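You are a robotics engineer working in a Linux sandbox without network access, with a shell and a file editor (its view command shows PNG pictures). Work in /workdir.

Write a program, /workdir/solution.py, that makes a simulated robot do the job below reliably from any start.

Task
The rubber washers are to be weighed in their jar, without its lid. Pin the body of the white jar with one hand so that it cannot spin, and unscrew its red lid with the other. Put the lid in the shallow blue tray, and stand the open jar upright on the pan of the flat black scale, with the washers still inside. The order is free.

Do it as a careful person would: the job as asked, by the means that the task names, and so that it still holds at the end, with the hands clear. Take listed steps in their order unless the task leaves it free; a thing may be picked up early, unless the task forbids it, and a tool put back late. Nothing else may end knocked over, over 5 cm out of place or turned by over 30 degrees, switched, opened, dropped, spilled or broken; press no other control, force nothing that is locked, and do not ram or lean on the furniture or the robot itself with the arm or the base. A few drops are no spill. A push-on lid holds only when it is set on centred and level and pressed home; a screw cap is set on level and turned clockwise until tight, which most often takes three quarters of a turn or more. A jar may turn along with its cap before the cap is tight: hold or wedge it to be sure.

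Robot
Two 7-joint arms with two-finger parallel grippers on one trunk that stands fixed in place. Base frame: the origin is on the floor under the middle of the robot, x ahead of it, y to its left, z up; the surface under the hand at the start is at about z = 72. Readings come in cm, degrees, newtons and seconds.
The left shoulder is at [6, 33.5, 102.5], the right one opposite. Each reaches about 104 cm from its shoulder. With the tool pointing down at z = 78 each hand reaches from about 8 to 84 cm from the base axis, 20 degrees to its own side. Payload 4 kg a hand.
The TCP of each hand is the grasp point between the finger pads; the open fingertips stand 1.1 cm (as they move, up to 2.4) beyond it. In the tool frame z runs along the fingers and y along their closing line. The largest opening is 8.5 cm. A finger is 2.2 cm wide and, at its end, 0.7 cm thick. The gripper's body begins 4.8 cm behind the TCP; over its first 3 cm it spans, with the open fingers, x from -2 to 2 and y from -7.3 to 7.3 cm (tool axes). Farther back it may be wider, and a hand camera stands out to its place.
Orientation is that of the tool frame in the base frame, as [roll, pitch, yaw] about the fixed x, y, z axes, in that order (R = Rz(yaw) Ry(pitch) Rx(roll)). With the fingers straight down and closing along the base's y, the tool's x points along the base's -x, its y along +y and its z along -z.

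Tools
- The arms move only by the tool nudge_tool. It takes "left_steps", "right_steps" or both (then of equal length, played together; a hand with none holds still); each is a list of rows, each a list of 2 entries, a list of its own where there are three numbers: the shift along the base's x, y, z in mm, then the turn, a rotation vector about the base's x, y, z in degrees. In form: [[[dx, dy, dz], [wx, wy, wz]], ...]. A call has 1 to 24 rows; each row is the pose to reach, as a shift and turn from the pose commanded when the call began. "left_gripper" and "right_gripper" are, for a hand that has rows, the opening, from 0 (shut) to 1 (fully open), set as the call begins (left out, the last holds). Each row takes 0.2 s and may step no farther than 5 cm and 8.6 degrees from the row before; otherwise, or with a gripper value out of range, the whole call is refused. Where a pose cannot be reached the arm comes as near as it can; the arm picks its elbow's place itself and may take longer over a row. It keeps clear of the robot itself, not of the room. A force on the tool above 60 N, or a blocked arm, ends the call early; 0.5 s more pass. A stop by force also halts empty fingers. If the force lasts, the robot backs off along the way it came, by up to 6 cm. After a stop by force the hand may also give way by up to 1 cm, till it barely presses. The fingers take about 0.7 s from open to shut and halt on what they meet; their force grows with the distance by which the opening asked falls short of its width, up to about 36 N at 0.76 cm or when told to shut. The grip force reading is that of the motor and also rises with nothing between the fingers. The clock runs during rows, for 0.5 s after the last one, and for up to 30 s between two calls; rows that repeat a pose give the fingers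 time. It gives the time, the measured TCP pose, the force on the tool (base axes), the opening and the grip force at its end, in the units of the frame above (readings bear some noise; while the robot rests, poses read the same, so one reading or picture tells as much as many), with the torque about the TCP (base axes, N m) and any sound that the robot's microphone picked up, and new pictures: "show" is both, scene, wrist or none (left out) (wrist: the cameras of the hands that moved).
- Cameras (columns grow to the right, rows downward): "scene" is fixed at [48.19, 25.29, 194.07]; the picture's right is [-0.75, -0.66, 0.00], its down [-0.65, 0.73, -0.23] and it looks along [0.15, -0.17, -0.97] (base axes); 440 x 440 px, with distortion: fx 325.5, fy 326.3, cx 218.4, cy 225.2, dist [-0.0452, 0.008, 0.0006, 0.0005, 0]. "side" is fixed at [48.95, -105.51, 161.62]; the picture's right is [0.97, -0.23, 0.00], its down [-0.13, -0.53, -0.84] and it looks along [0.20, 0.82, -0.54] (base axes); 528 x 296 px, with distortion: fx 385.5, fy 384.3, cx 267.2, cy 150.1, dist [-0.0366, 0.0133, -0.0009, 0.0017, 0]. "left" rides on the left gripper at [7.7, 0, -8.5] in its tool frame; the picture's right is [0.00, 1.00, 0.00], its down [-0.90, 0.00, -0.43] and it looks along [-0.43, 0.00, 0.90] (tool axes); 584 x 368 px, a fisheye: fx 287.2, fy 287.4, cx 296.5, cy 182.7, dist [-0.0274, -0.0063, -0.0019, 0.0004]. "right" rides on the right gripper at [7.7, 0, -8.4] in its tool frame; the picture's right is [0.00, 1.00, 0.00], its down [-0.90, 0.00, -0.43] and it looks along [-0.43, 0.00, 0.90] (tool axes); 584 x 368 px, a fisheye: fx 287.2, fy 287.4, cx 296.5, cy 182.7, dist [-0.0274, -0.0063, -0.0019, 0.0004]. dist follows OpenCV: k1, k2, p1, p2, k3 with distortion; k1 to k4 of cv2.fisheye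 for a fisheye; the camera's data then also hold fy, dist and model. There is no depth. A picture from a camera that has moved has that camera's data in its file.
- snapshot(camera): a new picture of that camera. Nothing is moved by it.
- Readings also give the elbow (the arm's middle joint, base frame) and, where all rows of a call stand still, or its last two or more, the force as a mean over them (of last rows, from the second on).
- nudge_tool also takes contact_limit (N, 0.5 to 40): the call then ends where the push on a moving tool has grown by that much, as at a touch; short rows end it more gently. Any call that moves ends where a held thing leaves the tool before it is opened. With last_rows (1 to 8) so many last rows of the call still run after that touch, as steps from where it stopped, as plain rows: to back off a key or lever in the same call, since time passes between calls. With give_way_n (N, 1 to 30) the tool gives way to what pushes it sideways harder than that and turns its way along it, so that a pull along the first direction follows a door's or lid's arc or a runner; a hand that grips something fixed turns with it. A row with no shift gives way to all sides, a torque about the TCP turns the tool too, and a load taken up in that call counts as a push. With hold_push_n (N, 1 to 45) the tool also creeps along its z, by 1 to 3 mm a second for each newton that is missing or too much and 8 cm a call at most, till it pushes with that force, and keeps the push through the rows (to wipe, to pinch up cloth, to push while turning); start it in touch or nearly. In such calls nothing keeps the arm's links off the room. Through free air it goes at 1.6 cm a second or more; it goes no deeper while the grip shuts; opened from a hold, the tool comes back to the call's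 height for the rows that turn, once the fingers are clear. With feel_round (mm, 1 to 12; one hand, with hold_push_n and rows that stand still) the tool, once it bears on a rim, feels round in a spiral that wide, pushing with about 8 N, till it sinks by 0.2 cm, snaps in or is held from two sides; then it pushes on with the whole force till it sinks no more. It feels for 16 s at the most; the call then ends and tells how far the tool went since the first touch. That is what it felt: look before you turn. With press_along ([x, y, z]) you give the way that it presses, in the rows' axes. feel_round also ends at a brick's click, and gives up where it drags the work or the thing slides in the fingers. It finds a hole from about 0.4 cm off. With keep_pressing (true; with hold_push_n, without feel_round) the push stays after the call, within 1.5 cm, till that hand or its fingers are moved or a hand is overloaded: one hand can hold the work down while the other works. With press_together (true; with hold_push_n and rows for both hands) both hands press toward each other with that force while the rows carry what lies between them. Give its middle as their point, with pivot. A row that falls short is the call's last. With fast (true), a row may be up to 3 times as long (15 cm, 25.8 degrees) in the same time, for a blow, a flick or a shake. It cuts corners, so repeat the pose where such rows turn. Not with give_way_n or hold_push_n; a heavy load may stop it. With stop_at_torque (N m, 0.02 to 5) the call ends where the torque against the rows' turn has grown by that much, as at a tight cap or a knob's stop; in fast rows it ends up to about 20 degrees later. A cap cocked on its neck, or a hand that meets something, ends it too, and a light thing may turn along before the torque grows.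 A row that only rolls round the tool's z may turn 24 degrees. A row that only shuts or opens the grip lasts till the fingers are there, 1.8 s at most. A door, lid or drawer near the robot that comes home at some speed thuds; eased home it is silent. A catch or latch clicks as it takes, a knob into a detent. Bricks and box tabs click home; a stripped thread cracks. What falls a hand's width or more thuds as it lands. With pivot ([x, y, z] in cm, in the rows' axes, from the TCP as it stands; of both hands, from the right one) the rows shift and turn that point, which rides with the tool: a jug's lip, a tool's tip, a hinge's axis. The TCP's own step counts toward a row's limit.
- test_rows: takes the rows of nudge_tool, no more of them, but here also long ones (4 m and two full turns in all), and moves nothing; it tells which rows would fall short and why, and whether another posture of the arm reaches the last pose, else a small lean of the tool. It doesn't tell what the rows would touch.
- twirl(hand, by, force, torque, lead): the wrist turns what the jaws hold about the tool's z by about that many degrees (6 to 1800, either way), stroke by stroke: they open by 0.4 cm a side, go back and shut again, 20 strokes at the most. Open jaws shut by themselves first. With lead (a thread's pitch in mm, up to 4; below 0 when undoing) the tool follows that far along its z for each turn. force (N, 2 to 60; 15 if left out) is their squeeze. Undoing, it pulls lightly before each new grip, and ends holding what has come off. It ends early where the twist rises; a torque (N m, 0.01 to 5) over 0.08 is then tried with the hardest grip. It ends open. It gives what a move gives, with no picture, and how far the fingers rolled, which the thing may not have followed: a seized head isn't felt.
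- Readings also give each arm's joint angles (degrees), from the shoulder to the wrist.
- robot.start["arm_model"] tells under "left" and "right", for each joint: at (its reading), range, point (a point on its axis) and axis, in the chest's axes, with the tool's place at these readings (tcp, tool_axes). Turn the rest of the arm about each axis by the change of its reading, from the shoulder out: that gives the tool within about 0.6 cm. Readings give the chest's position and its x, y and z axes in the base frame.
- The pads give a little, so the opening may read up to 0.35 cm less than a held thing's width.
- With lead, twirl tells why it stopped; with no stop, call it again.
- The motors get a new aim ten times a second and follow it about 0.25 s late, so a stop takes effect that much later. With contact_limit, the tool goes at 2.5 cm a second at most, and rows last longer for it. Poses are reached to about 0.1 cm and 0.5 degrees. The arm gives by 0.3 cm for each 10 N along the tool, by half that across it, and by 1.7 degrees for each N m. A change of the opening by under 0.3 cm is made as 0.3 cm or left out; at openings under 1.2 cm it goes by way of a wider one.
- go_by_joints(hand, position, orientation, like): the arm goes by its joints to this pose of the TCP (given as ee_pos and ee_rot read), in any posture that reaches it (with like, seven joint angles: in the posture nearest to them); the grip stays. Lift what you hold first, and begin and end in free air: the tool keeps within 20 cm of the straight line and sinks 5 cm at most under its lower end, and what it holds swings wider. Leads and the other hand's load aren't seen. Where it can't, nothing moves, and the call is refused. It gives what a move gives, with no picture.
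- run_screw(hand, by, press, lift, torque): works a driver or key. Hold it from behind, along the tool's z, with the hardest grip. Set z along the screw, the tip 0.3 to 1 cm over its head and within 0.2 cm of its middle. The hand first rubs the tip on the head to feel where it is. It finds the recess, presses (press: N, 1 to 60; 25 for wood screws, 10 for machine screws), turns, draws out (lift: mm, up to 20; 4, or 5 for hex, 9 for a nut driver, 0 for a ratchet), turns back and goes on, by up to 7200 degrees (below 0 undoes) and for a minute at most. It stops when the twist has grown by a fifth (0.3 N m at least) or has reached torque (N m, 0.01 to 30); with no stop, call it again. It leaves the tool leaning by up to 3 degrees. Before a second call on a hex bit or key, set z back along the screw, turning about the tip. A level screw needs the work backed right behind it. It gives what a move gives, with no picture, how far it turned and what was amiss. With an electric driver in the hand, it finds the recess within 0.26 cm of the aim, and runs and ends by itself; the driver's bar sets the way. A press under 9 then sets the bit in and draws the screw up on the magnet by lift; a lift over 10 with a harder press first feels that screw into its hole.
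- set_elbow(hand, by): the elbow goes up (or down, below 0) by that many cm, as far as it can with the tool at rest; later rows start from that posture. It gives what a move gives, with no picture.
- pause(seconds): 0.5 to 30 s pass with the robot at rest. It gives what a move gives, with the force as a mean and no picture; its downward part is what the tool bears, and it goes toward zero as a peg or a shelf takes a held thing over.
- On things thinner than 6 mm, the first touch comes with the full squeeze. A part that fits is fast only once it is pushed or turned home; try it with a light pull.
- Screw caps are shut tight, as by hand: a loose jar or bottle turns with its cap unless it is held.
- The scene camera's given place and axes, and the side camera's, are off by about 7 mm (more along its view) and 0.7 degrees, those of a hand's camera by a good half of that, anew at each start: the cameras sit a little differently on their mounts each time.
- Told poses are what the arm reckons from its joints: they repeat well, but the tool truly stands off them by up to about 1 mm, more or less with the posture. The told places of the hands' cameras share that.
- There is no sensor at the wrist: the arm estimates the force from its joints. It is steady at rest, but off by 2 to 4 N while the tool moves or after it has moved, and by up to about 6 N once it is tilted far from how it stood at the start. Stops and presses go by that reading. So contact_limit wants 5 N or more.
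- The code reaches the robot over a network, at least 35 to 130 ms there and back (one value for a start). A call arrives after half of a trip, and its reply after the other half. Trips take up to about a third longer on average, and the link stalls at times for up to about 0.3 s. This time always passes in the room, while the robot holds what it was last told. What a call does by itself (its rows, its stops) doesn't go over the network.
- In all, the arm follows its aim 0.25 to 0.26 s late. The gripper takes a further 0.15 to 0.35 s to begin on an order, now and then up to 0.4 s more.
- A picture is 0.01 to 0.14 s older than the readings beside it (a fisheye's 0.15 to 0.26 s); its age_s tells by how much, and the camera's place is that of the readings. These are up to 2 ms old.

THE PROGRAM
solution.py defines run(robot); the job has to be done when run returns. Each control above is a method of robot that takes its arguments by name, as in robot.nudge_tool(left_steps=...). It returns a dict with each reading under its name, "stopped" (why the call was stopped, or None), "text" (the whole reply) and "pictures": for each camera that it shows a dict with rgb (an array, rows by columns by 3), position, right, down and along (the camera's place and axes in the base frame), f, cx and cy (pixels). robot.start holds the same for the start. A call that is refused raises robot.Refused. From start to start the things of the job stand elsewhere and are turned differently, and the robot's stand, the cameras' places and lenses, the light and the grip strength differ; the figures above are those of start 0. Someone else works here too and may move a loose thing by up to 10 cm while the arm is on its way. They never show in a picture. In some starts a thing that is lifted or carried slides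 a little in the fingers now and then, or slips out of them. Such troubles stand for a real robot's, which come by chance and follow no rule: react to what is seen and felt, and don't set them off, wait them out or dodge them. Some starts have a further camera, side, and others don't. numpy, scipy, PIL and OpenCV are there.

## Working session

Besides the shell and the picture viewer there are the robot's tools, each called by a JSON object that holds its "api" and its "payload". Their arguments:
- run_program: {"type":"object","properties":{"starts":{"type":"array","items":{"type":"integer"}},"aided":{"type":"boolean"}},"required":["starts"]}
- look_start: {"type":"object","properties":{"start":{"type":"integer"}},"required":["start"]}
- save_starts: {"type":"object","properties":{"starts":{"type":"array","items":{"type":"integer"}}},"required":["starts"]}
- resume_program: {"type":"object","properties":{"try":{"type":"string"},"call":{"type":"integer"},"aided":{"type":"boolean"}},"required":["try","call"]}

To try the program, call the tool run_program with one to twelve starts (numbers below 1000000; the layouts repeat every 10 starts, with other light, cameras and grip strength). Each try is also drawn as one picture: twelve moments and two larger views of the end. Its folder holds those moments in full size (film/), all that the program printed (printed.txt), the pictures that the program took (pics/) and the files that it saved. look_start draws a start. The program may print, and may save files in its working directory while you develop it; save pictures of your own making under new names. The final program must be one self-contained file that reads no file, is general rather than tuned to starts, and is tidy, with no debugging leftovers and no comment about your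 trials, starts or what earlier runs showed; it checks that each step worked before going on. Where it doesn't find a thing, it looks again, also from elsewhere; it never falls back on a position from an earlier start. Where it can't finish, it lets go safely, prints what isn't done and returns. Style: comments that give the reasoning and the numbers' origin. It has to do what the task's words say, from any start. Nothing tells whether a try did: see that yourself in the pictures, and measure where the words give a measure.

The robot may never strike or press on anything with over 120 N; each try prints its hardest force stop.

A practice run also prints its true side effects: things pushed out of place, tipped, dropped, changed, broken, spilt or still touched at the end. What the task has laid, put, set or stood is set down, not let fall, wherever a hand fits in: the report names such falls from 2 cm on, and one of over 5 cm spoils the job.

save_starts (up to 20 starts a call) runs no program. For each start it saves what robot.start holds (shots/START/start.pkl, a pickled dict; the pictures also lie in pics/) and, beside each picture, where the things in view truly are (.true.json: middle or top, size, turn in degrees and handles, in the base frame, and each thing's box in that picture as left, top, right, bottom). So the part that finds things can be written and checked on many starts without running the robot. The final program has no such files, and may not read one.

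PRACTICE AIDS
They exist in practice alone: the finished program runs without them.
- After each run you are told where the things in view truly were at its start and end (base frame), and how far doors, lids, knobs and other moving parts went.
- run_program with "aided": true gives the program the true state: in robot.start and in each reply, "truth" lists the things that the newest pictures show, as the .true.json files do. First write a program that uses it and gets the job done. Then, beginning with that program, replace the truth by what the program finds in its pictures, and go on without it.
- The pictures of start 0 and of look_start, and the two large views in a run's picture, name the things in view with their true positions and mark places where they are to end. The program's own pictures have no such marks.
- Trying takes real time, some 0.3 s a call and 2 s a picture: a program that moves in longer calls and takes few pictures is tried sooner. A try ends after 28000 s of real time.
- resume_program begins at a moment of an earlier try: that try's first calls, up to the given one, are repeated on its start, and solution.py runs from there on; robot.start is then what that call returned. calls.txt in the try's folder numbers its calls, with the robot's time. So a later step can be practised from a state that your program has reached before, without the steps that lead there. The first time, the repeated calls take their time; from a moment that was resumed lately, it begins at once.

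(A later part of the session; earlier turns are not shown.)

```bash
cd /workdir && sed -n 1,420p solution.py
```

```text
"""Unscrew the jar's lid, lay it in the tray, and stand the open jar on the scale.

The right hand grips the jar's body from the side, sets it down where both arms have room, and pins it
there. The left hand undoes the lid from above in short strokes and lays it on a bare part of the tray's
floor. Then the right hand carries the jar, upright all the way, to the scale's pan.

The cameras give no depth, so each thing is found by its colour and shape and then measured by fitting
its outline, whose size is known, to the picture's edges. The fixed cameras are 1 to 2 cm off at the
table and only give a first guess: whatever is gripped or set down is aimed by a hand camera, and its
last centimetre is felt. Units are cm, degrees and newtons, in the base frame.
"""
from itertools import chain

import cv2
import numpy as np
from scipy.ndimage import map_coordinates
from scipy.optimize import least_squares
from scipy.spatial.transform import Rotation

UP = np.array([0.0, 0.0, 1.0])
LEVEL = np.zeros(3)

# The table's given height (measured again at the jar), and the part of it that the arms can reach.
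TABLE_Z = 72.0
BENCH = (20.0, -70.0), (110.0, 80.0)

# The things' sizes, measured beforehand. Where they stand is always taken from pictures.
JAR_H, RIM_R = 8.0, 3.59                       # the open jar; its rim is narrower than its 8 cm body
LID_R, LID_H, LID_BEVEL = 4.0, 1.6, 0.05
LID_TOP = 8.3                                  # height of the shut jar
TRAY_HALF, TRAY_RIM, TRAY_FLOOR = (18.0, 13.5), 3.5, 0.3
SCALE_HALF, SCALE_H = (11.0, 8.5), 1.8
DISPLAY_AT, DISPLAY_HALF = 8.5, (1.35, 3.15)   # the display lies this far from the scale's middle,
PAN_AT = -1.8                                  # and the pan's middle this far the other way
SCALE_TOP, STOOL_R = 11.8, 19.0                # the scale stands on a stool: the pan's height, the stool's radius
THING_H = 4.5                                  # the tallest of the loose fittings


# ---------------------------------------------------------------- geometry and cameras

def heading(deg):
    """The level unit vector at this angle from the base's x."""
    return np.array([np.cos(np.radians(deg)), np.sin(np.radians(deg)), 0.0])


def bearing(v):
    """The angle of a vector from the base's x, seen from above."""
    return float(np.degrees(np.arctan2(v[1], v[0])))


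def flat(v):
    """The length of vectors seen from above."""
    return np.linalg.norm(np.asarray(v)[..., :2], axis=-1)


def unit(v):
    return v / np.linalg.norm(v, axis=-1, keepdims=True)


def wrap(deg):
    return (deg + 180.0) % 360.0 - 180.0


def spin(rotvec):
    return Rotation.from_rotvec(rotvec, degrees=True).as_matrix()


def turn_between(before, after):
    return Rotation.from_matrix(after @ before.T).as_rotvec(degrees=True)


def tilt_of(axis):
    """The rotation vector that tips the vertical onto axis."""
    return np.degrees(np.arctan2(flat(axis), axis[2])) * heading(bearing(axis) + 90)


class View:
    """A picture with its lens and its camera's place; axes holds right, down, along as columns."""

    def __init__(self, picture, position=None, axes=None):
        self.rgb = np.asarray(picture['rgb'], np.float32)
        self.focal = np.array([picture['f'], picture.get('fy', picture['f'])], float)
        self.centre = np.array([picture['cx'], picture['cy']], float)
        self.fisheye = picture.get('model') == 'fisheye'
        self.dist = np.asarray(picture.get('dist', np.zeros(5)), float)
        told = np.stack([picture[k] for k in ('right', 'down', 'along')], 1)
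        self.axes = Rotation.from_matrix(told).as_matrix() if axes is None else axes
        self.position = np.asarray(picture['position'] if position is None else position, float)

    def pixels(self, local):
        """Pixel places of points in the camera's own axes, by OpenCV's lens models; far off if behind it."""
        x, y, z = np.moveaxis(local, -1, 0)
        k = self.dist
        if self.fisheye:
            r = np.maximum(np.hypot(x, y), 1e-9)
            angle = np.arctan2(r, z)
            a2 = angle ** 2
            s = angle * (1 + a2 * (k[0] + a2 * (k[1] + a2 * (k[2] + a2 * k[3])))) / r
            u, v = x * s, y * s
        else:
            a, b = x / np.maximum(z, 1e-3), y / np.maximum(z, 1e-3)
            r2 = a * a + b * b
            s = 1 + r2 * (k[0] + r2 * (k[1] + r2 * k[4]))
            u = a * s + 2 * k[2] * a * b + k[3] * (r2 + 2 * a * a)
            v = b * s + k[2] * (r2 + 2 * b * b) + 2 * k[3] * a * b
        uv = np.stack([u, v], -1) * self.focal + self.centre
        return np.where((z > 0.2 * np.hypot(x, y))[..., None], uv, -1e3)

    def project(self, points):
        return self.pixels((np.asarray(points, float) - self.position) @ self.axes)

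    def sees(self, uv):
        height, width = self.rgb.shape[:2]
        return ((uv >= 2) & (uv <= [width - 3, height - 3])).all(-1)

    def pixels_per_cm(self, point):
        return self.focal[0] / np.linalg.norm(self.position - point[:3])


def sample(image, uv):
    """The values of a one-channel image at pixel places (..., 2), interpolated."""
    return map_coordinates(image, [uv[..., 1], uv[..., 0]], order=1, mode='nearest')


def find_edges(signal, uv, normals, reach, line=False):
    """Along each normal, the steepest rise of signal (with line: its crest) within reach pixels.

    Gives its offset, as the middle of the peak's upper half, and its strength; 0 at the end of the reach.
    """
    steps = np.arange(-reach - 0.5, reach + 0.51, 0.25)
    profile = sample(signal, uv[:, None] + steps[None, :, None] * normals[:, None])
    strength = profile[:, 2:-2] if line else profile[:, 4:] - profile[:, :-4]
    steps = steps[2:-2]
    best, most = strength.argmax(1), strength.max(1)
    weight = np.maximum(strength - 0.5 * most[:, None], 0) * (np.abs(steps - steps[best][:, None]) <= 1.5)
    offset = (weight * steps).sum(1) / np.maximum(weight.sum(1), 1e-9)
    return offset, np.where((best > 0) & (best < len(steps) - 1), most, 0.0)


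def outline_normals(project, points, along, out):
    """Pixel places of an outline's points, and its outward normals in the picture."""
    uv = project(points)
    tangent = project(points + 0.01 * along) - uv + 1e-12
    normals = unit(np.stack([tangent[:, 1], -tangent[:, 0]], 1))
    return uv, normals * np.sign(((project(points + 0.01 * out) - uv) * normals).sum(1))[:, None]


def pad_outline():
    """Points on the open fingers' outline in the tool frame, with the directions along it and outward."""
    # From, to, outward, count. The edges follow from the finger's given size (2.2 wide, 0.7 thick,
    # 8.5 apart, 1.1 beyond the TCP); their last millimetre was measured in hand-camera pictures.
    edges = [((1.1, 4.365, 0.85), (1.1, 4.8, 0.88), (0, 0, 1), 8),
             ((1.1, 4.9, 0.7), (1.1, 4.945, 0.35), (0, 1, 0), 5),
             ((0.7, 4.275, 1.15), (-0.8, 4.275, 1.15), (0, -1, 0), 10),
             ((-1.1, 4.305, 0.6), (-1.1, 4.305, -2.05), (0, -1, 0), 14)]
    points = np.concatenate([np.linspace(a, b, n) for a, b, _, n in edges])
    along = np.concatenate([np.tile(unit(np.subtract(b, a)), (n, 1)) for a, b, _, n in edges])
    out = np.concatenate([np.tile(o, (n, 1)) for _, _, o, n in edges])
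    return [np.concatenate([p, p * [1, -1, 1]]) for p in (points, along, out)]


def calibrate_mount(views, position, axes):
    """The hand camera's true place and axes in the tool frame, and the share of the outline that fits.

    The told place is off by about 0.4 cm, but the open jaws clear the jar by only 0.25 cm a side. The
    black fingers are in every picture at a known place, so their outline shows where the camera sits.
    """
    signals = [np.log(cv2.GaussianBlur(v.rgb.max(2), (0, 0), 0.6) + 25) for v in views]
    points, along, out = pad_outline()

    def project(x, p):
        return views[0].pixels((p - position - x[:3]) @ (axes @ spin(x[3:])))

    # First the shift alone, on a coarse grid that spans over four times the stated error, then a fine one.
    _, normals = outline_normals(lambda p: project(np.zeros(6), p), points, along, out)
    shift = np.zeros(3)
    for span, count, gap in ((1.8, 37, 2.0), (0.12, 9, 1.0)):
        steps = np.linspace(-span, span, count)
        shifts = shift + np.stack(np.meshgrid(steps, steps, steps), -1).reshape(-1, 3)
        uv = views[0].pixels((points - position - shifts[:, None]) @ axes)
        rise = sum(np.clip(sample(s, uv + gap * normals) - sample(s, uv - gap * normals), -0.1, 0.3)
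                   for s in signals)
        shift = shifts[rise.sum(1).argmax()]

    # Then shift and turn together, each held near the told value by about its stated error.
    x = np.r_[shift, 0, 0, 0]
    for reach in (2.5, 2.0):
        uv, normals = outline_normals(lambda p: project(x, p), points, along, out)
        offset, strength = np.moveaxis([find_edges(s, uv, normals, reach) for s in signals], 1, 0)
        weight = np.clip(strength / 0.15, 0, 1) / np.sqrt(len(views))

        def misses(y):
            return ((project(y, points) - uv) * normals).sum(1) - offset

        x = least_squares(lambda y: np.r_[(misses(y) * weight).ravel(), y[:3] / 0.4, y[3:] / 0.3], x,
                          loss='soft_l1', f_scale=0.5).x
    fits = ((np.abs(misses(x)) < 0.8) & (strength > 0.05)).any(0).mean()
    return position + x[:3], axes @ spin(x[3:]), fits


# ---------------------------------------------------------------- finding the things
# spot_* searches the whole bench for a template, fit_* measures from that guess, and find_* does both
# and judges the result. The limits there lie between what the thing scores in a clear view (0.8 to 1)
# and what its surroundings score, so that a partly hidden thing still passes. Colours and edges are
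# judged by ratios, since the light and the cameras vary.

class Plan:
    """A level grid of the base frame, onto which pictures are laid as seen from straight above."""

    def __init__(self, low, high, z, cell):
        self.low, self.cell = np.asarray(low, float)[:2], cell
        x, y = (np.arange(a, b + cell / 2, cell) for a, b in zip(self.low, high))
        self.points = np.stack(np.meshgrid(x, y, [z], indexing='ij'), -1)[:, :, 0]

    def lay(self, view):
        """The picture's colours on the grid, and which cells the camera sees."""
        uv = view.project(self.points).astype(np.float32)
        return cv2.remap(view.rgb, uv[..., 0], uv[..., 1], cv2.INTER_LINEAR), view.sees(uv)

    def cells(self, points):
        """The indices of the cells nearest to points."""
        index = np.rint((points[..., :2] - self.low) / self.cell).astype(int)
        return tuple(np.moveaxis(np.clip(index, 0, np.array(self.points.shape[:2]) - 1), -1, 0))

    def offsets(self, radius, yaw=0.0):
        """The places of the cells round a template's middle, in axes turned by yaw."""
        steps = np.arange(-int(radius / self.cell), int(radius / self.cell) + 1) * self.cell
        x, y = np.meshgrid(steps, steps, indexing='ij')
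        c, s, _ = heading(yaw)
        return c * x + s * y, c * y - s * x


def mean_under(image, template):
    """At each cell, the image's mean under a template (a mask) centred there."""
    kernel = template.astype(np.float32)
    return cv2.filter2D(image.astype(np.float32), -1, kernel / kernel.sum(), borderType=cv2.BORDER_CONSTANT)


def peak(score):
    return np.unravel_index(score.argmax(), score.shape)


def is_red(rgb):
    """Red, but not the orange or brown of brass, wood and card, whose green is well above their blue."""
    r, g, b = np.moveaxis(rgb, -1, 0)
    return (r - g > 0.2 * r + 8) & (g - b < 0.25 * (r - g))


def is_blue(rgb):
    r, _, b = np.moveaxis(rgb, -1, 0)
    return b - r > 0.24 * b + 5


def log_light(level):
    """Brightness on a scale of ratios; the added 15 keeps the grain of black parts small."""
    return np.log(level + 15)


def fit_outline(view, passes, outline, x, spread, line=False):
    """Adjust the numbers x till their outline lies on the picture's edges; also gives which points fit.

    Each pass is a signal that rises outward, by about 1 a pixel at a clear edge, and how many pixels to
    search. outline(x, base) decides by base which sides face the camera, so that this stays the same
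    within a pass. spread is how far each number may be off its guess. Far misses count little.
    """
    guess = x = np.asarray(x, float)
    for signal, reach in passes:
        uv, normals = outline_normals(view.project, *outline(x, x))
        offset, strength = find_edges(signal, uv, normals, reach, line)
        seen = view.sees(uv) & view.sees(uv + offset[:, None] * normals)
        weight, usual_miss, base = seen * np.clip(strength, 0, 1), max(0.5, reach / 6), x

        def misses(y):
            return ((view.project(outline(y, base)[0]) - uv) * normals).sum(1) - offset

        def misfit(y):
            miss = misses(y) / usual_miss
            damped = usual_miss * np.sign(miss) * np.sqrt(np.log1p(miss ** 2))
            return np.r_[weight * damped, 0.5 * (y - guess) / spread]

        x = least_squares(misfit, x, max_nfev=15).x
    return x, seen & (np.abs(misses(x)) < 1.2) & (strength > 0.4)


def axis_of(x):
    """The axis of a disc x = (middle, slope along x, slope along y)."""
    return unit(np.array([x[3], x[4], 1.0]))


def circle(centre, axis, radius, count=72):
    """Points round a circle, with the directions along it and outward."""
    first = unit(np.cross([0.0, 1.0, 0.0], axis))
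    angles = np.linspace(0, 2 * np.pi, count, endpoint=False)[:, None]
    out = np.cos(angles) * first + np.sin(angles) * np.cross(axis, first)
    return centre + radius * out, np.cross(axis, out), out


def rectangle(x, half, corner):
    """Points on a level rectangle x = (middle, yaw), short of its corners, with the directions along and out."""
    points, along, out = [], [], []
    for side in range(4):
        normal, tangent = heading(x[3] + 90 * side), heading(x[3] + 90 * side + 90)
        length = half[(side + 1) % 2] - corner
        points.append(x[:3] + half[side % 2] * normal + np.linspace(-length, length, 24)[:, None] * tangent)
        along.append(np.tile(tangent, (24, 1)))
        out.append(np.tile(normal, (24, 1)))
    return [np.concatenate(p) for p in (points, along, out)]


def facing(view, points, _, out):
    """The sine of the angle at which the camera sees the wall under each point of an outline."""
    return (unit(view.position - points) * out).sum(1)


def spot_lid(view, z):
    """Where on the level z a red disc of the lid's size shows with no red round it, and how well (up to 1)."""
    plan = Plan(*BENCH, z, 0.4)
    rgb, seen = plan.lay(view)
    red = is_red(rgb) & seen
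    off_rim = np.hypot(*plan.offsets(LID_R + 3)) - LID_R
    score = mean_under(red, off_rim < -0.5) - 1.5 * mean_under(red, (off_rim > 1.5) & (off_rim < 3))
    score = cv2.GaussianBlur(score, (0, 0), 1.5)
    return plan.points[peak(score)], score.max()


def fit_lid(view, top, axis=UP, height_spread=1.0, tilt_spread=0.05):
    """The middle of the lid's top and its axis, from its red outline; with the share of that which fits."""
    def outline(x, base):
        points, along, out = circle(x[:3], axis_of(x), LID_R)
        # Toward the camera the outline is the wall's foot, unless the ribbed wall is seen at under
        # 20 degrees: then it looks dark, and the red ends at the top's edge all round.
        sine = facing(view, *circle(base[:3], axis_of(base), LID_R))
        wall = (sine > 0) & (sine.max() > 0.35)
        return points - np.where(wall[:, None], LID_H * axis_of(x), LID_BEVEL * (out + axis_of(x))), along, out

    # The hue ignores shading and draws the outline in from afar; the plain difference places it exactly.
    red, green, _ = np.moveaxis(cv2.GaussianBlur(view.rgb, (0, 0), 0.7), -1, 0)
    hue, plain = (green - red) / (red + 30) / 0.05, (green - red) / 6.0
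    passes = [(signal, max(2.5, reach * view.pixels_per_cm(top)))
              for signal, reach in ((hue, 1.2), (hue, 0.6), (plain, 0.2), (plain, 0.12))]
    x, fits = fit_outline(view, passes, outline, np.r_[top, axis[:2] / axis[2]],
                          [3, 3, height_spread, tilt_spread, tilt_spread])
    return x[:3], axis_of(x), fits.mean()


def find_lid(view, levels, near=False):
    """The middle of the lid's top, if it shows at one of these heights. Only a near view measures the height."""
    for z in levels:
        guess, score = spot_lid(view, z - 0.5)
        if score > 0.6:
            top, _, fits = fit_lid(view, np.r_[guess[:2], z], UP, *((1.0, 0.05) if near else (0.01, 5e-4)))
            if fits > 0.55:
                return top
    return None


def lid_pose(view, top):
    """The top's middle and the axis of a lid that may lie aslant; under 5 degrees it counts as level."""
    # A tilted disc has two poses with much the same outline, so tilts of 25 degrees are tried all round.
    guesses = [UP] + [unit(UP + 0.45 * heading(a)) for a in range(0, 360, 60)]
    seen, axis, _ = max((fit_lid(view, top, guess, tilt_spread=0.3) for guess in guesses),
                        key=lambda fit: fit[2] - 0.1 * flat(fit[1]))
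    return (seen, axis) if flat(axis) > 0.09 else (top, UP)


def spot_rim(view, z):
    """Where on the level z a thin bright ring of the open jar's size shows, and how well (up to 1)."""
    plan = Plan(*BENCH, z, 0.25)
    rgb, seen = plan.lay(view)
    # From beyond 65 cm the rim is thinner than a pixel, and the edge of any round thing looks like it.
    light = log_light(rgb.min(2)) * (seen & (np.linalg.norm(plan.points - view.position, axis=-1) < 65))
    a, b = plan.offsets(5)
    off_rim, sector = np.hypot(a, b) - RIM_R, np.degrees(np.arctan2(b, a)) % 360 // 30
    score = 0
    for k in range(12):  # Each sector's vote is capped, so that one strong straight edge cannot win.
        inside, rim, outside = (mean_under(light, (sector == k) & (np.abs(off_rim - r) < 0.2))
                                for r in (-0.7, 0, 0.7))
        score = score + (np.clip((rim - inside) / 0.15, -1, 1) + np.clip((rim - outside) / 0.15, -1, 1)) / 24
    return plan.points[peak(score)], score.max()


def fit_rim(view, top, height_spread=1.0, tilt_spread=0.05):
    """The middle of the open jar's rim, a white line 0.2 cm wide, with the share of it that fits."""
    cm, light = view.pixels_per_cm(top), log_light(view.rgb.min(2))
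    light = cv2.GaussianBlur(light, (0, 0), max(0.5, 0.06 * cm))
    crest = (cv2.GaussianBlur(light, (0, 0), 0.5) - cv2.GaussianBlur(light, (0, 0), max(1.5, 0.2 * cm))) / 0.03
    passes = [(crest, max(2.0, reach * cm)) for reach in (1.0, 0.5, 0.2, 0.1)]
    x, fits = fit_outline(view, passes, lambda x, _: circle(x[:3], axis_of(x), RIM_R), np.r_[top, 0, 0],
                          [3, 3, height_spread, tilt_spread, tilt_spread], line=True)
    return x[:3], fits.mean()


def find_rim(view, levels, near=False):
    """The middle of the open jar's rim, if it shows upright at one of these heights."""
    for z in levels:
        guess, score = spot_rim(view, z)
        if score > 0.62:
            top, fits = fit_rim(view, guess, 1.0 if near else 0.01)
            if fits > 0.85:  # White has no telling colour, so nearly the whole ring is asked for.
                return top
    return None


def spot_tray(view, z):
    """The tray-sized rectangle (middle, yaw) on the level z that best holds the blue, and how well (up to 1)."""
    plan = Plan(*BENCH, z, 0.7)
    rgb, seen = plan.lay(view)
    blue = is_blue(rgb) & seen
    guesses = []
    for yaw in range(0, 180, 4):
        a, b = plan.offsets(26, yaw)
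        outside = np.maximum(np.abs(a) - TRAY_HALF[0], np.abs(b) - TRAY_HALF[1])
        # Fittings hide part of the floor, so the band along the walls counts most.
        score = (0.4 * mean_under(blue, outside < 0) + 0.6 * mean_under(blue, (outside < 0) & (outside > -3))
                 - mean_under(blue, (outside > 0) & (outside < 3)))
        guesses.append((np.r_[plan.points[peak(score)], yaw], score.max()))
    return max(guesses, key=lambda guess: guess[1])


def fit_tray(view, tray):
```

```bash
cd /workdir && sed -n 420,820p solution.py
```

```text
def fit_tray(view, tray):
    """The tray's rim (middle, yaw) from its blue outline, with the share of that which fits."""
    def outline(x, base):  # x[4] lets the outline grow a little, as blur makes it do.
        points, along, out = rectangle(x, TRAY_HALF, 1.0)
        wall = facing(view, *rectangle(base, TRAY_HALF, 1.0)) > 0
        return points + x[4] * out - wall[:, None] * TRAY_RIM * UP, along, out

    red, _, blue = np.moveaxis(cv2.GaussianBlur(view.rgb, (0, 0), 0.8), -1, 0)
    hue = (red - blue) / (blue + 30) / 0.04
    passes = [(hue, max(2.5, reach * view.pixels_per_cm(tray))) for reach in (2, 1, 0.4)]
    x, fits = fit_outline(view, passes, outline, np.r_[tray, 0], [2, 2, 0.01, 5, 0.1])
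    return x[:4], fits.mean()


def find_tray(view, table):
    """The tray's rim (middle, yaw), if it shows."""
    guess, score = spot_tray(view, table + TRAY_RIM)
    if score > 0.5:
        tray, fits = fit_tray(view, guess)
        if fits > 0.55:
            return tray
    return None


def in_tray(tray, points):
    """How far points lie inside the tray's rim (below 0: outside)."""
    offset = points - tray[:3]
    return np.minimum(TRAY_HALF[0] - np.abs(offset @ heading(tray[3])),
                      TRAY_HALF[1] - np.abs(offset @ heading(tray[3] + 90)))


def tray_room(views, tray):
    """A plan of the tray's floor, and at each cell the distance to the nearest wall or thing in the tray."""
    plan = Plan(tray[:2] - 24, tray[:2] + 24, tray[2] - TRAY_RIM + TRAY_FLOOR, 0.25)
    bare = np.zeros(plan.points.shape[:2], bool)
    for view in views:  # Floor that any view shows blue is bare; in the others it lay behind something.
        rgb, seen = plan.lay(view)
        bare |= is_blue(cv2.GaussianBlur(rgb, (0, 0), 1.0)) & seen
    bare = cv2.medianBlur(bare.astype(np.uint8), 3) & (in_tray(tray, plan.points) > 0.3)
    return plan, cv2.distanceTransform(bare, cv2.DIST_L2, 5) * plan.cell


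def spot_scale(view, z):
    """The six likeliest places (middle, yaw toward the display) of a dark slab with a lit display at z."""
    plan = Plan(*BENCH, z, 0.5)
    rgb, seen = plan.lay(view)
    light = log_light(rgb.mean(2))
    # Fully dark is half the bench's brightness; fully lit is 2.5 times that close by, and not reddish.
    dark = np.clip((np.median(light[seen]) - light) / 0.7, 0, 1) * seen
    lit = np.clip((light - cv2.erode(light, np.ones((9, 9)))) / 0.9, 0, 1) * (rgb[..., 1] >= rgb[..., 0] - 4) * seen
    scores = []
    for yaw in range(0, 360, 6):
        a, b = plan.offsets(16, yaw)
        outside = np.maximum(np.abs(a) - SCALE_HALF[0], np.abs(b) - SCALE_HALF[1])
        off_display = np.maximum(np.abs(a - DISPLAY_AT) - DISPLAY_HALF[0], np.abs(b) - DISPLAY_HALF[1])
        slab = (mean_under(dark, (outside < -0.5) & (off_display > 0.5))
                - 0.7 * mean_under(dark, (outside > 0) & (outside < 2)))
        display = (mean_under(lit, off_display < 0)
                   - mean_under(lit, (off_display > 0.7) & (off_display < 2) & (outside < -0.5)))
        scores.append(np.maximum(slab, 0) * np.maximum(display, 0))
    scores, guesses = np.array(scores), []
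    for _ in range(6):  # Shadows and other black things score too; the outline tells them apart.
        k, i, j = peak(scores)
        guesses.append(np.r_[plan.points[i, j], 6 * k])
        scores[np.arange(k - 4, k + 5) % len(scores), max(i - 8, 0):i + 9, max(j - 8, 0):j + 9] = 0
    return guesses


def fit_scale(view, scale):
    """The scale's top (middle, yaw) from the outlines of slab and display, with the mean share that fits."""
    def outline(x, base):
        points, along, out = rectangle(x, SCALE_HALF, 2.5)
        wall = facing(view, *rectangle(base, SCALE_HALF, 2.5)) > 0  # The black top plate is 0.3 thick.
        display = x[:4] + np.r_[DISPLAY_AT * heading(x[3]), 0]
        lit, lit_along, lit_out = (p[::2] for p in rectangle(display, DISPLAY_HALF, 0.3))
        out = np.r_[out, -lit_out]
        return np.r_[points - wall[:, None] * 0.3 * UP, lit] + x[4] * out, np.r_[along, lit_along], out

    light = log_light(cv2.GaussianBlur(view.rgb, (0, 0), 0.7).mean(2)) / 0.1
    passes = [(light, max(2.0, reach * view.pixels_per_cm(scale))) for reach in (1.2, 0.8, 0.4)]
    x, fits = fit_outline(view, passes, outline, np.r_[scale, 0], [2, 2, 0.01, 5, 0.03])
    slab, display = np.split(fits, [4 * 24])
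    return x[:4], (slab.mean() + display.mean()) / 2


def find_scale(view, table, more_guesses=()):
    """The scale's top (middle, yaw), if it shows."""
    for guess in chain(spot_scale(view, table + SCALE_TOP), more_guesses):
        scale, fits = fit_scale(view, guess)
        if fits > 0.6:
            return scale
    return None


def clutter(views, plan):
    """How strongly each cell shows sharp edges, which things have, and bare table and soft shadows lack.

    The median over the views drops what only one of them shows there; an unseen cell counts as taken.
    """
    maps = []
    for view in views:
        rgb, seen = plan.lay(view)
        light = log_light(rgb)
        detail = np.abs(cv2.GaussianBlur(light, (0, 0), 0.7) - cv2.GaussianBlur(light, (0, 0), 1.6)).max(2)
        maps.append(np.ma.masked_array(cv2.dilate(detail, np.ones((5, 5))), ~seen))
    return np.ma.median(np.ma.stack(maps), 0).filled(1.0)


# ---------------------------------------------------------------- moving an arm

# From the arm's model: the wrist lies 31 cm behind the TCP and can be 24 to 73 cm from the shoulder.
# Near those ends the arm lags and falls short, so a margin is kept.
WRIST_BACK, WRIST_RANGE = 31.0, (28.0, 68.0)


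def stance(yaw, lean, tilt=LEVEL):
    """Tool axes with the camera's side toward yaw and the hand leaning that way from upright (below 0: away).

    The jaws close along a level line, unless the whole is tipped by the rotation vector tilt.
    """
    c, s, _ = heading(lean)
    x, z = c * heading(yaw) - s * UP, -s * heading(yaw) - c * UP
    return spin(tilt) @ np.stack([x, np.cross(z, x), z], 1)


class Arm:
    """One arm, moved along straight lines between stances.

    Rows count from the pose last commanded, so it keeps book of that: position and axes, with the yaw,
    lean and tilt that they stand for. readings holds the newest readings, and both arms share it.
    """

    def __init__(self, robot, side, readings):
        self.robot, self.side, self.readings = robot, side, readings
        self.position, self.axes = self.pose()
        self.yaw, self.lean, self.tilt = bearing(self.axes[:, 0]), 0.0, LEVEL
        model = robot.start['arm_model'][side]
        self.shoulder = np.array(robot.start['chest position']) + model['point'][1]
        self.roll_sign = np.sign(model['axis'][6][2])
        told = View(robot.start['pictures'][side])
        self.told_mount = (told.position - self.position) @ self.axes, self.axes.T @ told.axes
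        self.finger_views, self.mount, self.mount_fits = [], self.told_mount, 0.0
        self.calibrate(told)

    def read(self, name):
        return np.array(self.readings[self.side + '_' + name], float)

    def pose(self):
        """The TCP's measured position and axes."""
        return self.read('ee_pos'), Rotation.from_euler('xyz', self.read('ee_rot'), degrees=True).as_matrix()

    def is_open(self):
        return self.read('grip_width') > 8.4

    def holds(self):
        """Whether the jaws press on the jar or the lid: both are 8 cm wide, and the pads give up to 0.35."""
        for _ in range(2):
            if not 7.5 < self.read('grip_width') < 8.25:
                break
            if self.read('grip_force') > 10:
                return True
            self.rest()  # Either the force reading has dropped out for a moment, or empty jaws are still closing.
        return False

    def calibrate(self, view):
        """Add a picture of the open fingers, till their outline has shown against light ground nearly all round."""
        if self.mount_fits < 0.97:
            *mount, fits = calibrate_mount(self.finger_views + [view], *self.told_mount)
            if fits > self.mount_fits:
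                self.finger_views.append(view)
                self.mount, self.mount_fits = mount, fits

    def placed(self, picture):
        """A picture of this hand's camera, with the camera's calibrated place."""
        position, axes = self.pose()
        return View(picture, position + axes @ self.mount[0], axes @ self.mount[1])

    def rest(self):
        self.readings.update(self.robot.pause(seconds=0.5))

    def look(self):
        """A new view. A picture is up to 0.26 s older than the readings, so the arm rests first."""
        self.rest()
        picture = self.robot.snapshot(camera=self.side)['pictures'][self.side]
        if self.is_open():
            self.calibrate(View(picture))
        return self.placed(picture)

    def aim(self, point, yaw, lean, distance):
        """The TCP's place that shows the point from that distance, 13 degrees up the picture, clear of the jaws."""
        sight = self.mount[1] @ spin([13, 0, 0]) @ UP
        return point - stance(yaw, lean) @ (self.mount[0] + distance * sight)

    def way_round(self, yaw):
        """The yaw, give or take full turns, that leaves the last joint nearest its middle."""
        roll = self.read('joint angles')[6]
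        return min((self.yaw + wrap(yaw - self.yaw) + turns for turns in (-360, 0, 360)),
                   key=lambda y: abs(roll + self.roll_sign * (y - self.yaw)))

    def strain(self, position, axes):
        """By how much the wrist would lie outside its easy range of distances from the shoulder."""
        stretch = np.linalg.norm(position - WRIST_BACK * axes[:, 2] - self.shoulder, axis=-1)
        return np.abs(stretch - np.clip(stretch, *WRIST_RANGE))

    def nudge(self, rows, **options):
        self.readings.update(self.robot.nudge_tool(**{self.side + '_steps': rows}, **options))
        return not self.readings['stopped']

    def grip(self, opening):
        self.nudge([[[0, 0, 0], [0, 0, 0]]], **{self.side + '_gripper': opening})

    def go(self, position=None, yaw=None, lean=None, tilt=None, step=3.0, **options):
        """Move straight to a stance, step cm a row; what is left out stays. False if it was stopped on the way."""
        self.tilt = self.tilt if tilt is None else tilt
        begin = np.r_[self.position, self.yaw, self.lean, turn_between(stance(self.yaw, self.lean), self.axes)]
        end = np.r_[self.position if position is None else position,
                    self.yaw if yaw is None else yaw, self.lean if lean is None else lean, self.tilt]

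        def axes_at(p):
            return stance(p[3], p[4], p[5:])

        # 7 degrees a row stay within the limit of 8.6, and a call takes 24 rows.
        shift, turn, tip = (np.linalg.norm(part) for part in np.split(end - begin, [3, 5]))
        count = int(np.ceil(max(shift / step, (turn + tip) / 7.0, 1)))
        path = np.linspace(begin, end, count + 1)
        for first in range(0, count, 24):
            part = path[first:first + 25]
            rows = [[(10 * (p[:3] - self.position)).tolist(), turn_between(self.axes, axes_at(p)).tolist()]
                    for p in part[1:]]
            arrived, reached = self.nudge(rows, **options), part[-1]
            if not arrived:  # The command ended about where the path is nearest the measured pose.
                position, axes = self.pose()
                reached = min(np.linspace(part[0], part[-1], 200), key=lambda p: np.hypot(
                    np.linalg.norm(p[:3] - position), 0.1 * np.linalg.norm(turn_between(axes, axes_at(p)))))
            self.position, (self.yaw, self.lean), self.axes = reached[:3], reached[3:5], axes_at(reached)
            if not arrived:
                return False
        return True

    def fly(self, position=None, yaw=None, lean=None, tilt=None, **options):
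        """Like go, in free air. There the tool must end on its aim, so a miss shows that the books are off."""
        if not self.go(position, yaw, lean, tilt, **options):
            return False
        goal = self.position
        for attempt in range(3):
            position, axes = self.pose()
            shift, turn = np.linalg.norm(position - goal), np.linalg.norm(turn_between(axes, self.axes))
            if shift < 0.25 and turn < 1.2:  # 2.5 times the arm's stated accuracy.
                return True
            self.position, self.axes = position, axes
            if attempt == 2 or shift > 3 or turn > 7 or not self.go(goal, step=1.0):
                return False

    def rise(self, z, **options):
        """Fly straight up to the height z, if the TCP is below it."""
        if self.position[2] < z:
            self.fly(np.r_[self.position[:2], z], **options)

    def travel(self, position, yaw, lean, over, tilt=LEVEL):
        """Fly to a stance; a long way is gone at the height over, at least."""
        yaw = self.way_round(yaw)
        self.rise(over)
        if abs(yaw - self.yaw) > 90 and min(lean, self.lean) < -40:
            self.fly(yaw=yaw, lean=0.0)  # A leaning hand would swing its wrist through a wide arc.
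        if position[2] < over and flat(position - self.position) > 12:
            self.fly(np.r_[position[:2], over], yaw, lean, tilt)
        return self.fly(position, yaw, lean, tilt)

    def swing(self, position, yaw, lean, posture):
        """Rise, then go by the joints to a stance high in the air, in the posture nearest to the given angles."""
        self.rise(position[2])
        if self.pose()[0][2] < position[2] - 2:  # The hand dips and strays on that way, so it must begin high too.
            return
        axes = stance(yaw, lean)
        angles = Rotation.from_matrix(axes).as_euler('xyz', degrees=True)
        try:
            self.readings.update(self.robot.go_by_joints(
                hand=self.side, position=position.tolist(), orientation=angles.tolist(), like=list(posture)))
        except self.robot.Refused:  # Nothing has moved, and rows still reach the stance, in a poorer posture.
            return
        self.position, self.axes = self.pose() if self.readings['stopped'] else (position, axes)
        self.yaw, self.lean, self.tilt = yaw, lean, LEVEL

    def lower(self, lowest):
        """Lower what is held till it bears on something; False if the TCP gets down to lowest without that.

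        The force reading errs by nearly as much as the limit, so only a second stop at the same height counts.
        """
        stopped_at = np.inf
        for _ in range(6):
            if self.go(np.r_[self.position[:2], lowest], step=0.1, contact_limit=5) or not self.holds():
                return False
            height = self.pose()[0][2]
            if stopped_at - height < 0.05:
                self.go(np.r_[self.position[:2], height])
                return True
            stopped_at = height
        return False


# ---------------------------------------------------------------- the job

# The right hand takes the jar from the side, as nearly level as its body allows above the table. Its pads
# lie on the straight wall, 2.4 cm under the lid, and its TCP stays a little short of the jar's axis so that
# the jar clears the gripper's body. Pointing 60 degrees to the left, it leaves the far side to the left hand.
PIN_LEAN, PIN_HEIGHT, PIN_SHORT, PIN_YAW = -68.0, 4.3, 0.4, 60.0
# Rows alone would bring the arm into that stance with the elbow low or the wrist flipped to its limit. So it first
# goes by its joints to a place in the middle of its reach, in a posture with the elbow up and no joint near a limit.
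READY, READY_POSTURE = (55.0, -20.0), (-15, 50, -20, 117, 60, -47, 0)
# Stations on the way to that grip (back, up): over all loose things, with the fingers beside the jar, there.
STATIONS = ((9, 12), (5.5, 4), (0, 0))
# The right hand's camera then stands 6 cm over the lid's near edge. The left hand stays clear of it if it
# leans away and turns no farther than this to either side.
LID_LEAN, HALF_STROKE = 25.0, 35.0
# For carrying, the fingertips reach this much deeper, past the lid's lower edge, so that it can slide a little.
CARRY_DEPTH = 0.65
# How high the jar is carried over the pan: enough for an error of 1 cm in the pan's height.
HOVER = 2.0
# This high above the table, a hand clears the jar on the pan however it is turned.
HIGH = 36.0
# Places (x, y, yaw) within easy reach from which the hand cameras together see the whole bench.
LOOKOUTS = {'left': ((48, 28, 20), (52, 36, 50), (50, 14, -40)),
            'right': ((48, -22, 25), (52, -30, -15), (45, -25, 55))}
# Corners of the hand in the tool frame, from its given sizes: fingers, body, camera, forearm.
HAND = np.array([[x, side * y, z] for side in (-1, 0, 1) for x, y, z in (
    (-1.1, 5, 1.2), (1.1, 5, 1.2), (-1.1, 6, -2),
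    (-2, 7.3, -5), (-2, 7.3, -8), (2, 7.3, -5), (-6.2, 3, -8), (-6.2, 3, -12),
    (10.4, 4, -8), (10.4, 4, -12),
    (-5, 5, -17), (-5, 5, -24), (-5, 5, -31))])


class Unfinished(Exception):
    """A step that could not be done."""


def pan_of(scale):
    return scale[:3] + PAN_AT * heading(scale[3])


def grip_place(top, height, yaw):
    """The TCP's place for the side grip on a jar of this height, with its top there."""
    return top + (PIN_HEIGHT - height) * UP - PIN_SHORT * heading(yaw)


def stand_off(station, yaw):
    """From the side grip to a station."""
    back, up = station
    return up * UP - back * heading(yaw)


class Job:
    def __init__(self, robot):
        self.robot, self.table = robot, TABLE_Z
        readings = dict(robot.start)
        self.left, self.right = Arm(robot, 'left', readings), Arm(robot, 'right', readings)
        self.fixed = [name for name in ('scene', 'side') if name in robot.start['pictures']]
        self.jar = self.scale = self.tray = None    # the jar's top; the scale's top and the tray's rim with their yaws
        self.bench, self.rough = Plan(*BENCH, TABLE_Z + 0.5, 0.4), None    # where loose things lie on the bench
        self.floor, self.room, self.tray_views = None, None, []            # the room on the tray's floor
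        self.lid_laid = self.jar_stood = False

    # ---- looking

    def new_views(self, arm, fixed):
        """Views from where the hand is, then from its lookouts; between them, the fixed cameras' if they serve."""
        yield arm.look()
        for x, y, yaw in LOOKOUTS[arm.side]:
            for name in self.fixed if fixed else ():
                yield View(self.robot.snapshot(camera=name)['pictures'][name])
            arm.travel(np.array([x, y, self.table + HIGH]), yaw, -35, self.table + 28)
            yield arm.look()

    def search(self, name, find, arm, views=(), fixed=True):
        """What find finds in the first view that shows it: the given ones, then new ones."""
        for view in chain(views, self.new_views(arm, fixed)):
            found = find(view)
            if found is not None:
                return found
        raise Unfinished(name + ' is not to be seen')

    def survey(self):
        """Find the jar, the scale and the tray, and map what else lies on the bench."""
        pictures = self.robot.start['pictures']
        by_hand = [arm.placed(pictures[arm.side]) for arm in (self.right, self.left)]
        views = by_hand + [View(pictures[name]) for name in self.fixed]
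        self.jar = self.search('the jar', lambda v: self.find_jar(v, opened=False, near=False), self.right, views)
        self.scale = self.search('the scale', lambda v: find_scale(v, self.table), self.right, views[::-1])
        self.survey_tray(views[::-1])
        # The jar and its shadow are left out of the map, as the jar will be moved.
        self.rough = clutter(by_hand + self.tray_views, self.bench) * (flat(self.bench.points - self.jar) > 8.5)

    def view_tray(self, tray, turn=0):
        """Take the left hand to where its camera has the whole tray in view, from 45 cm."""
        left = self.left
        yaw = bearing(tray[:3] - left.shoulder) + turn
        left.travel(left.aim(tray[:3], yaw, -25, 45), yaw, -25, self.table + 20)
        return left.look()

    def survey_tray(self, views=()):
        """Measure the tray and map its bare floor, from more sides if one view shows too little of it."""
        def find(view):
```

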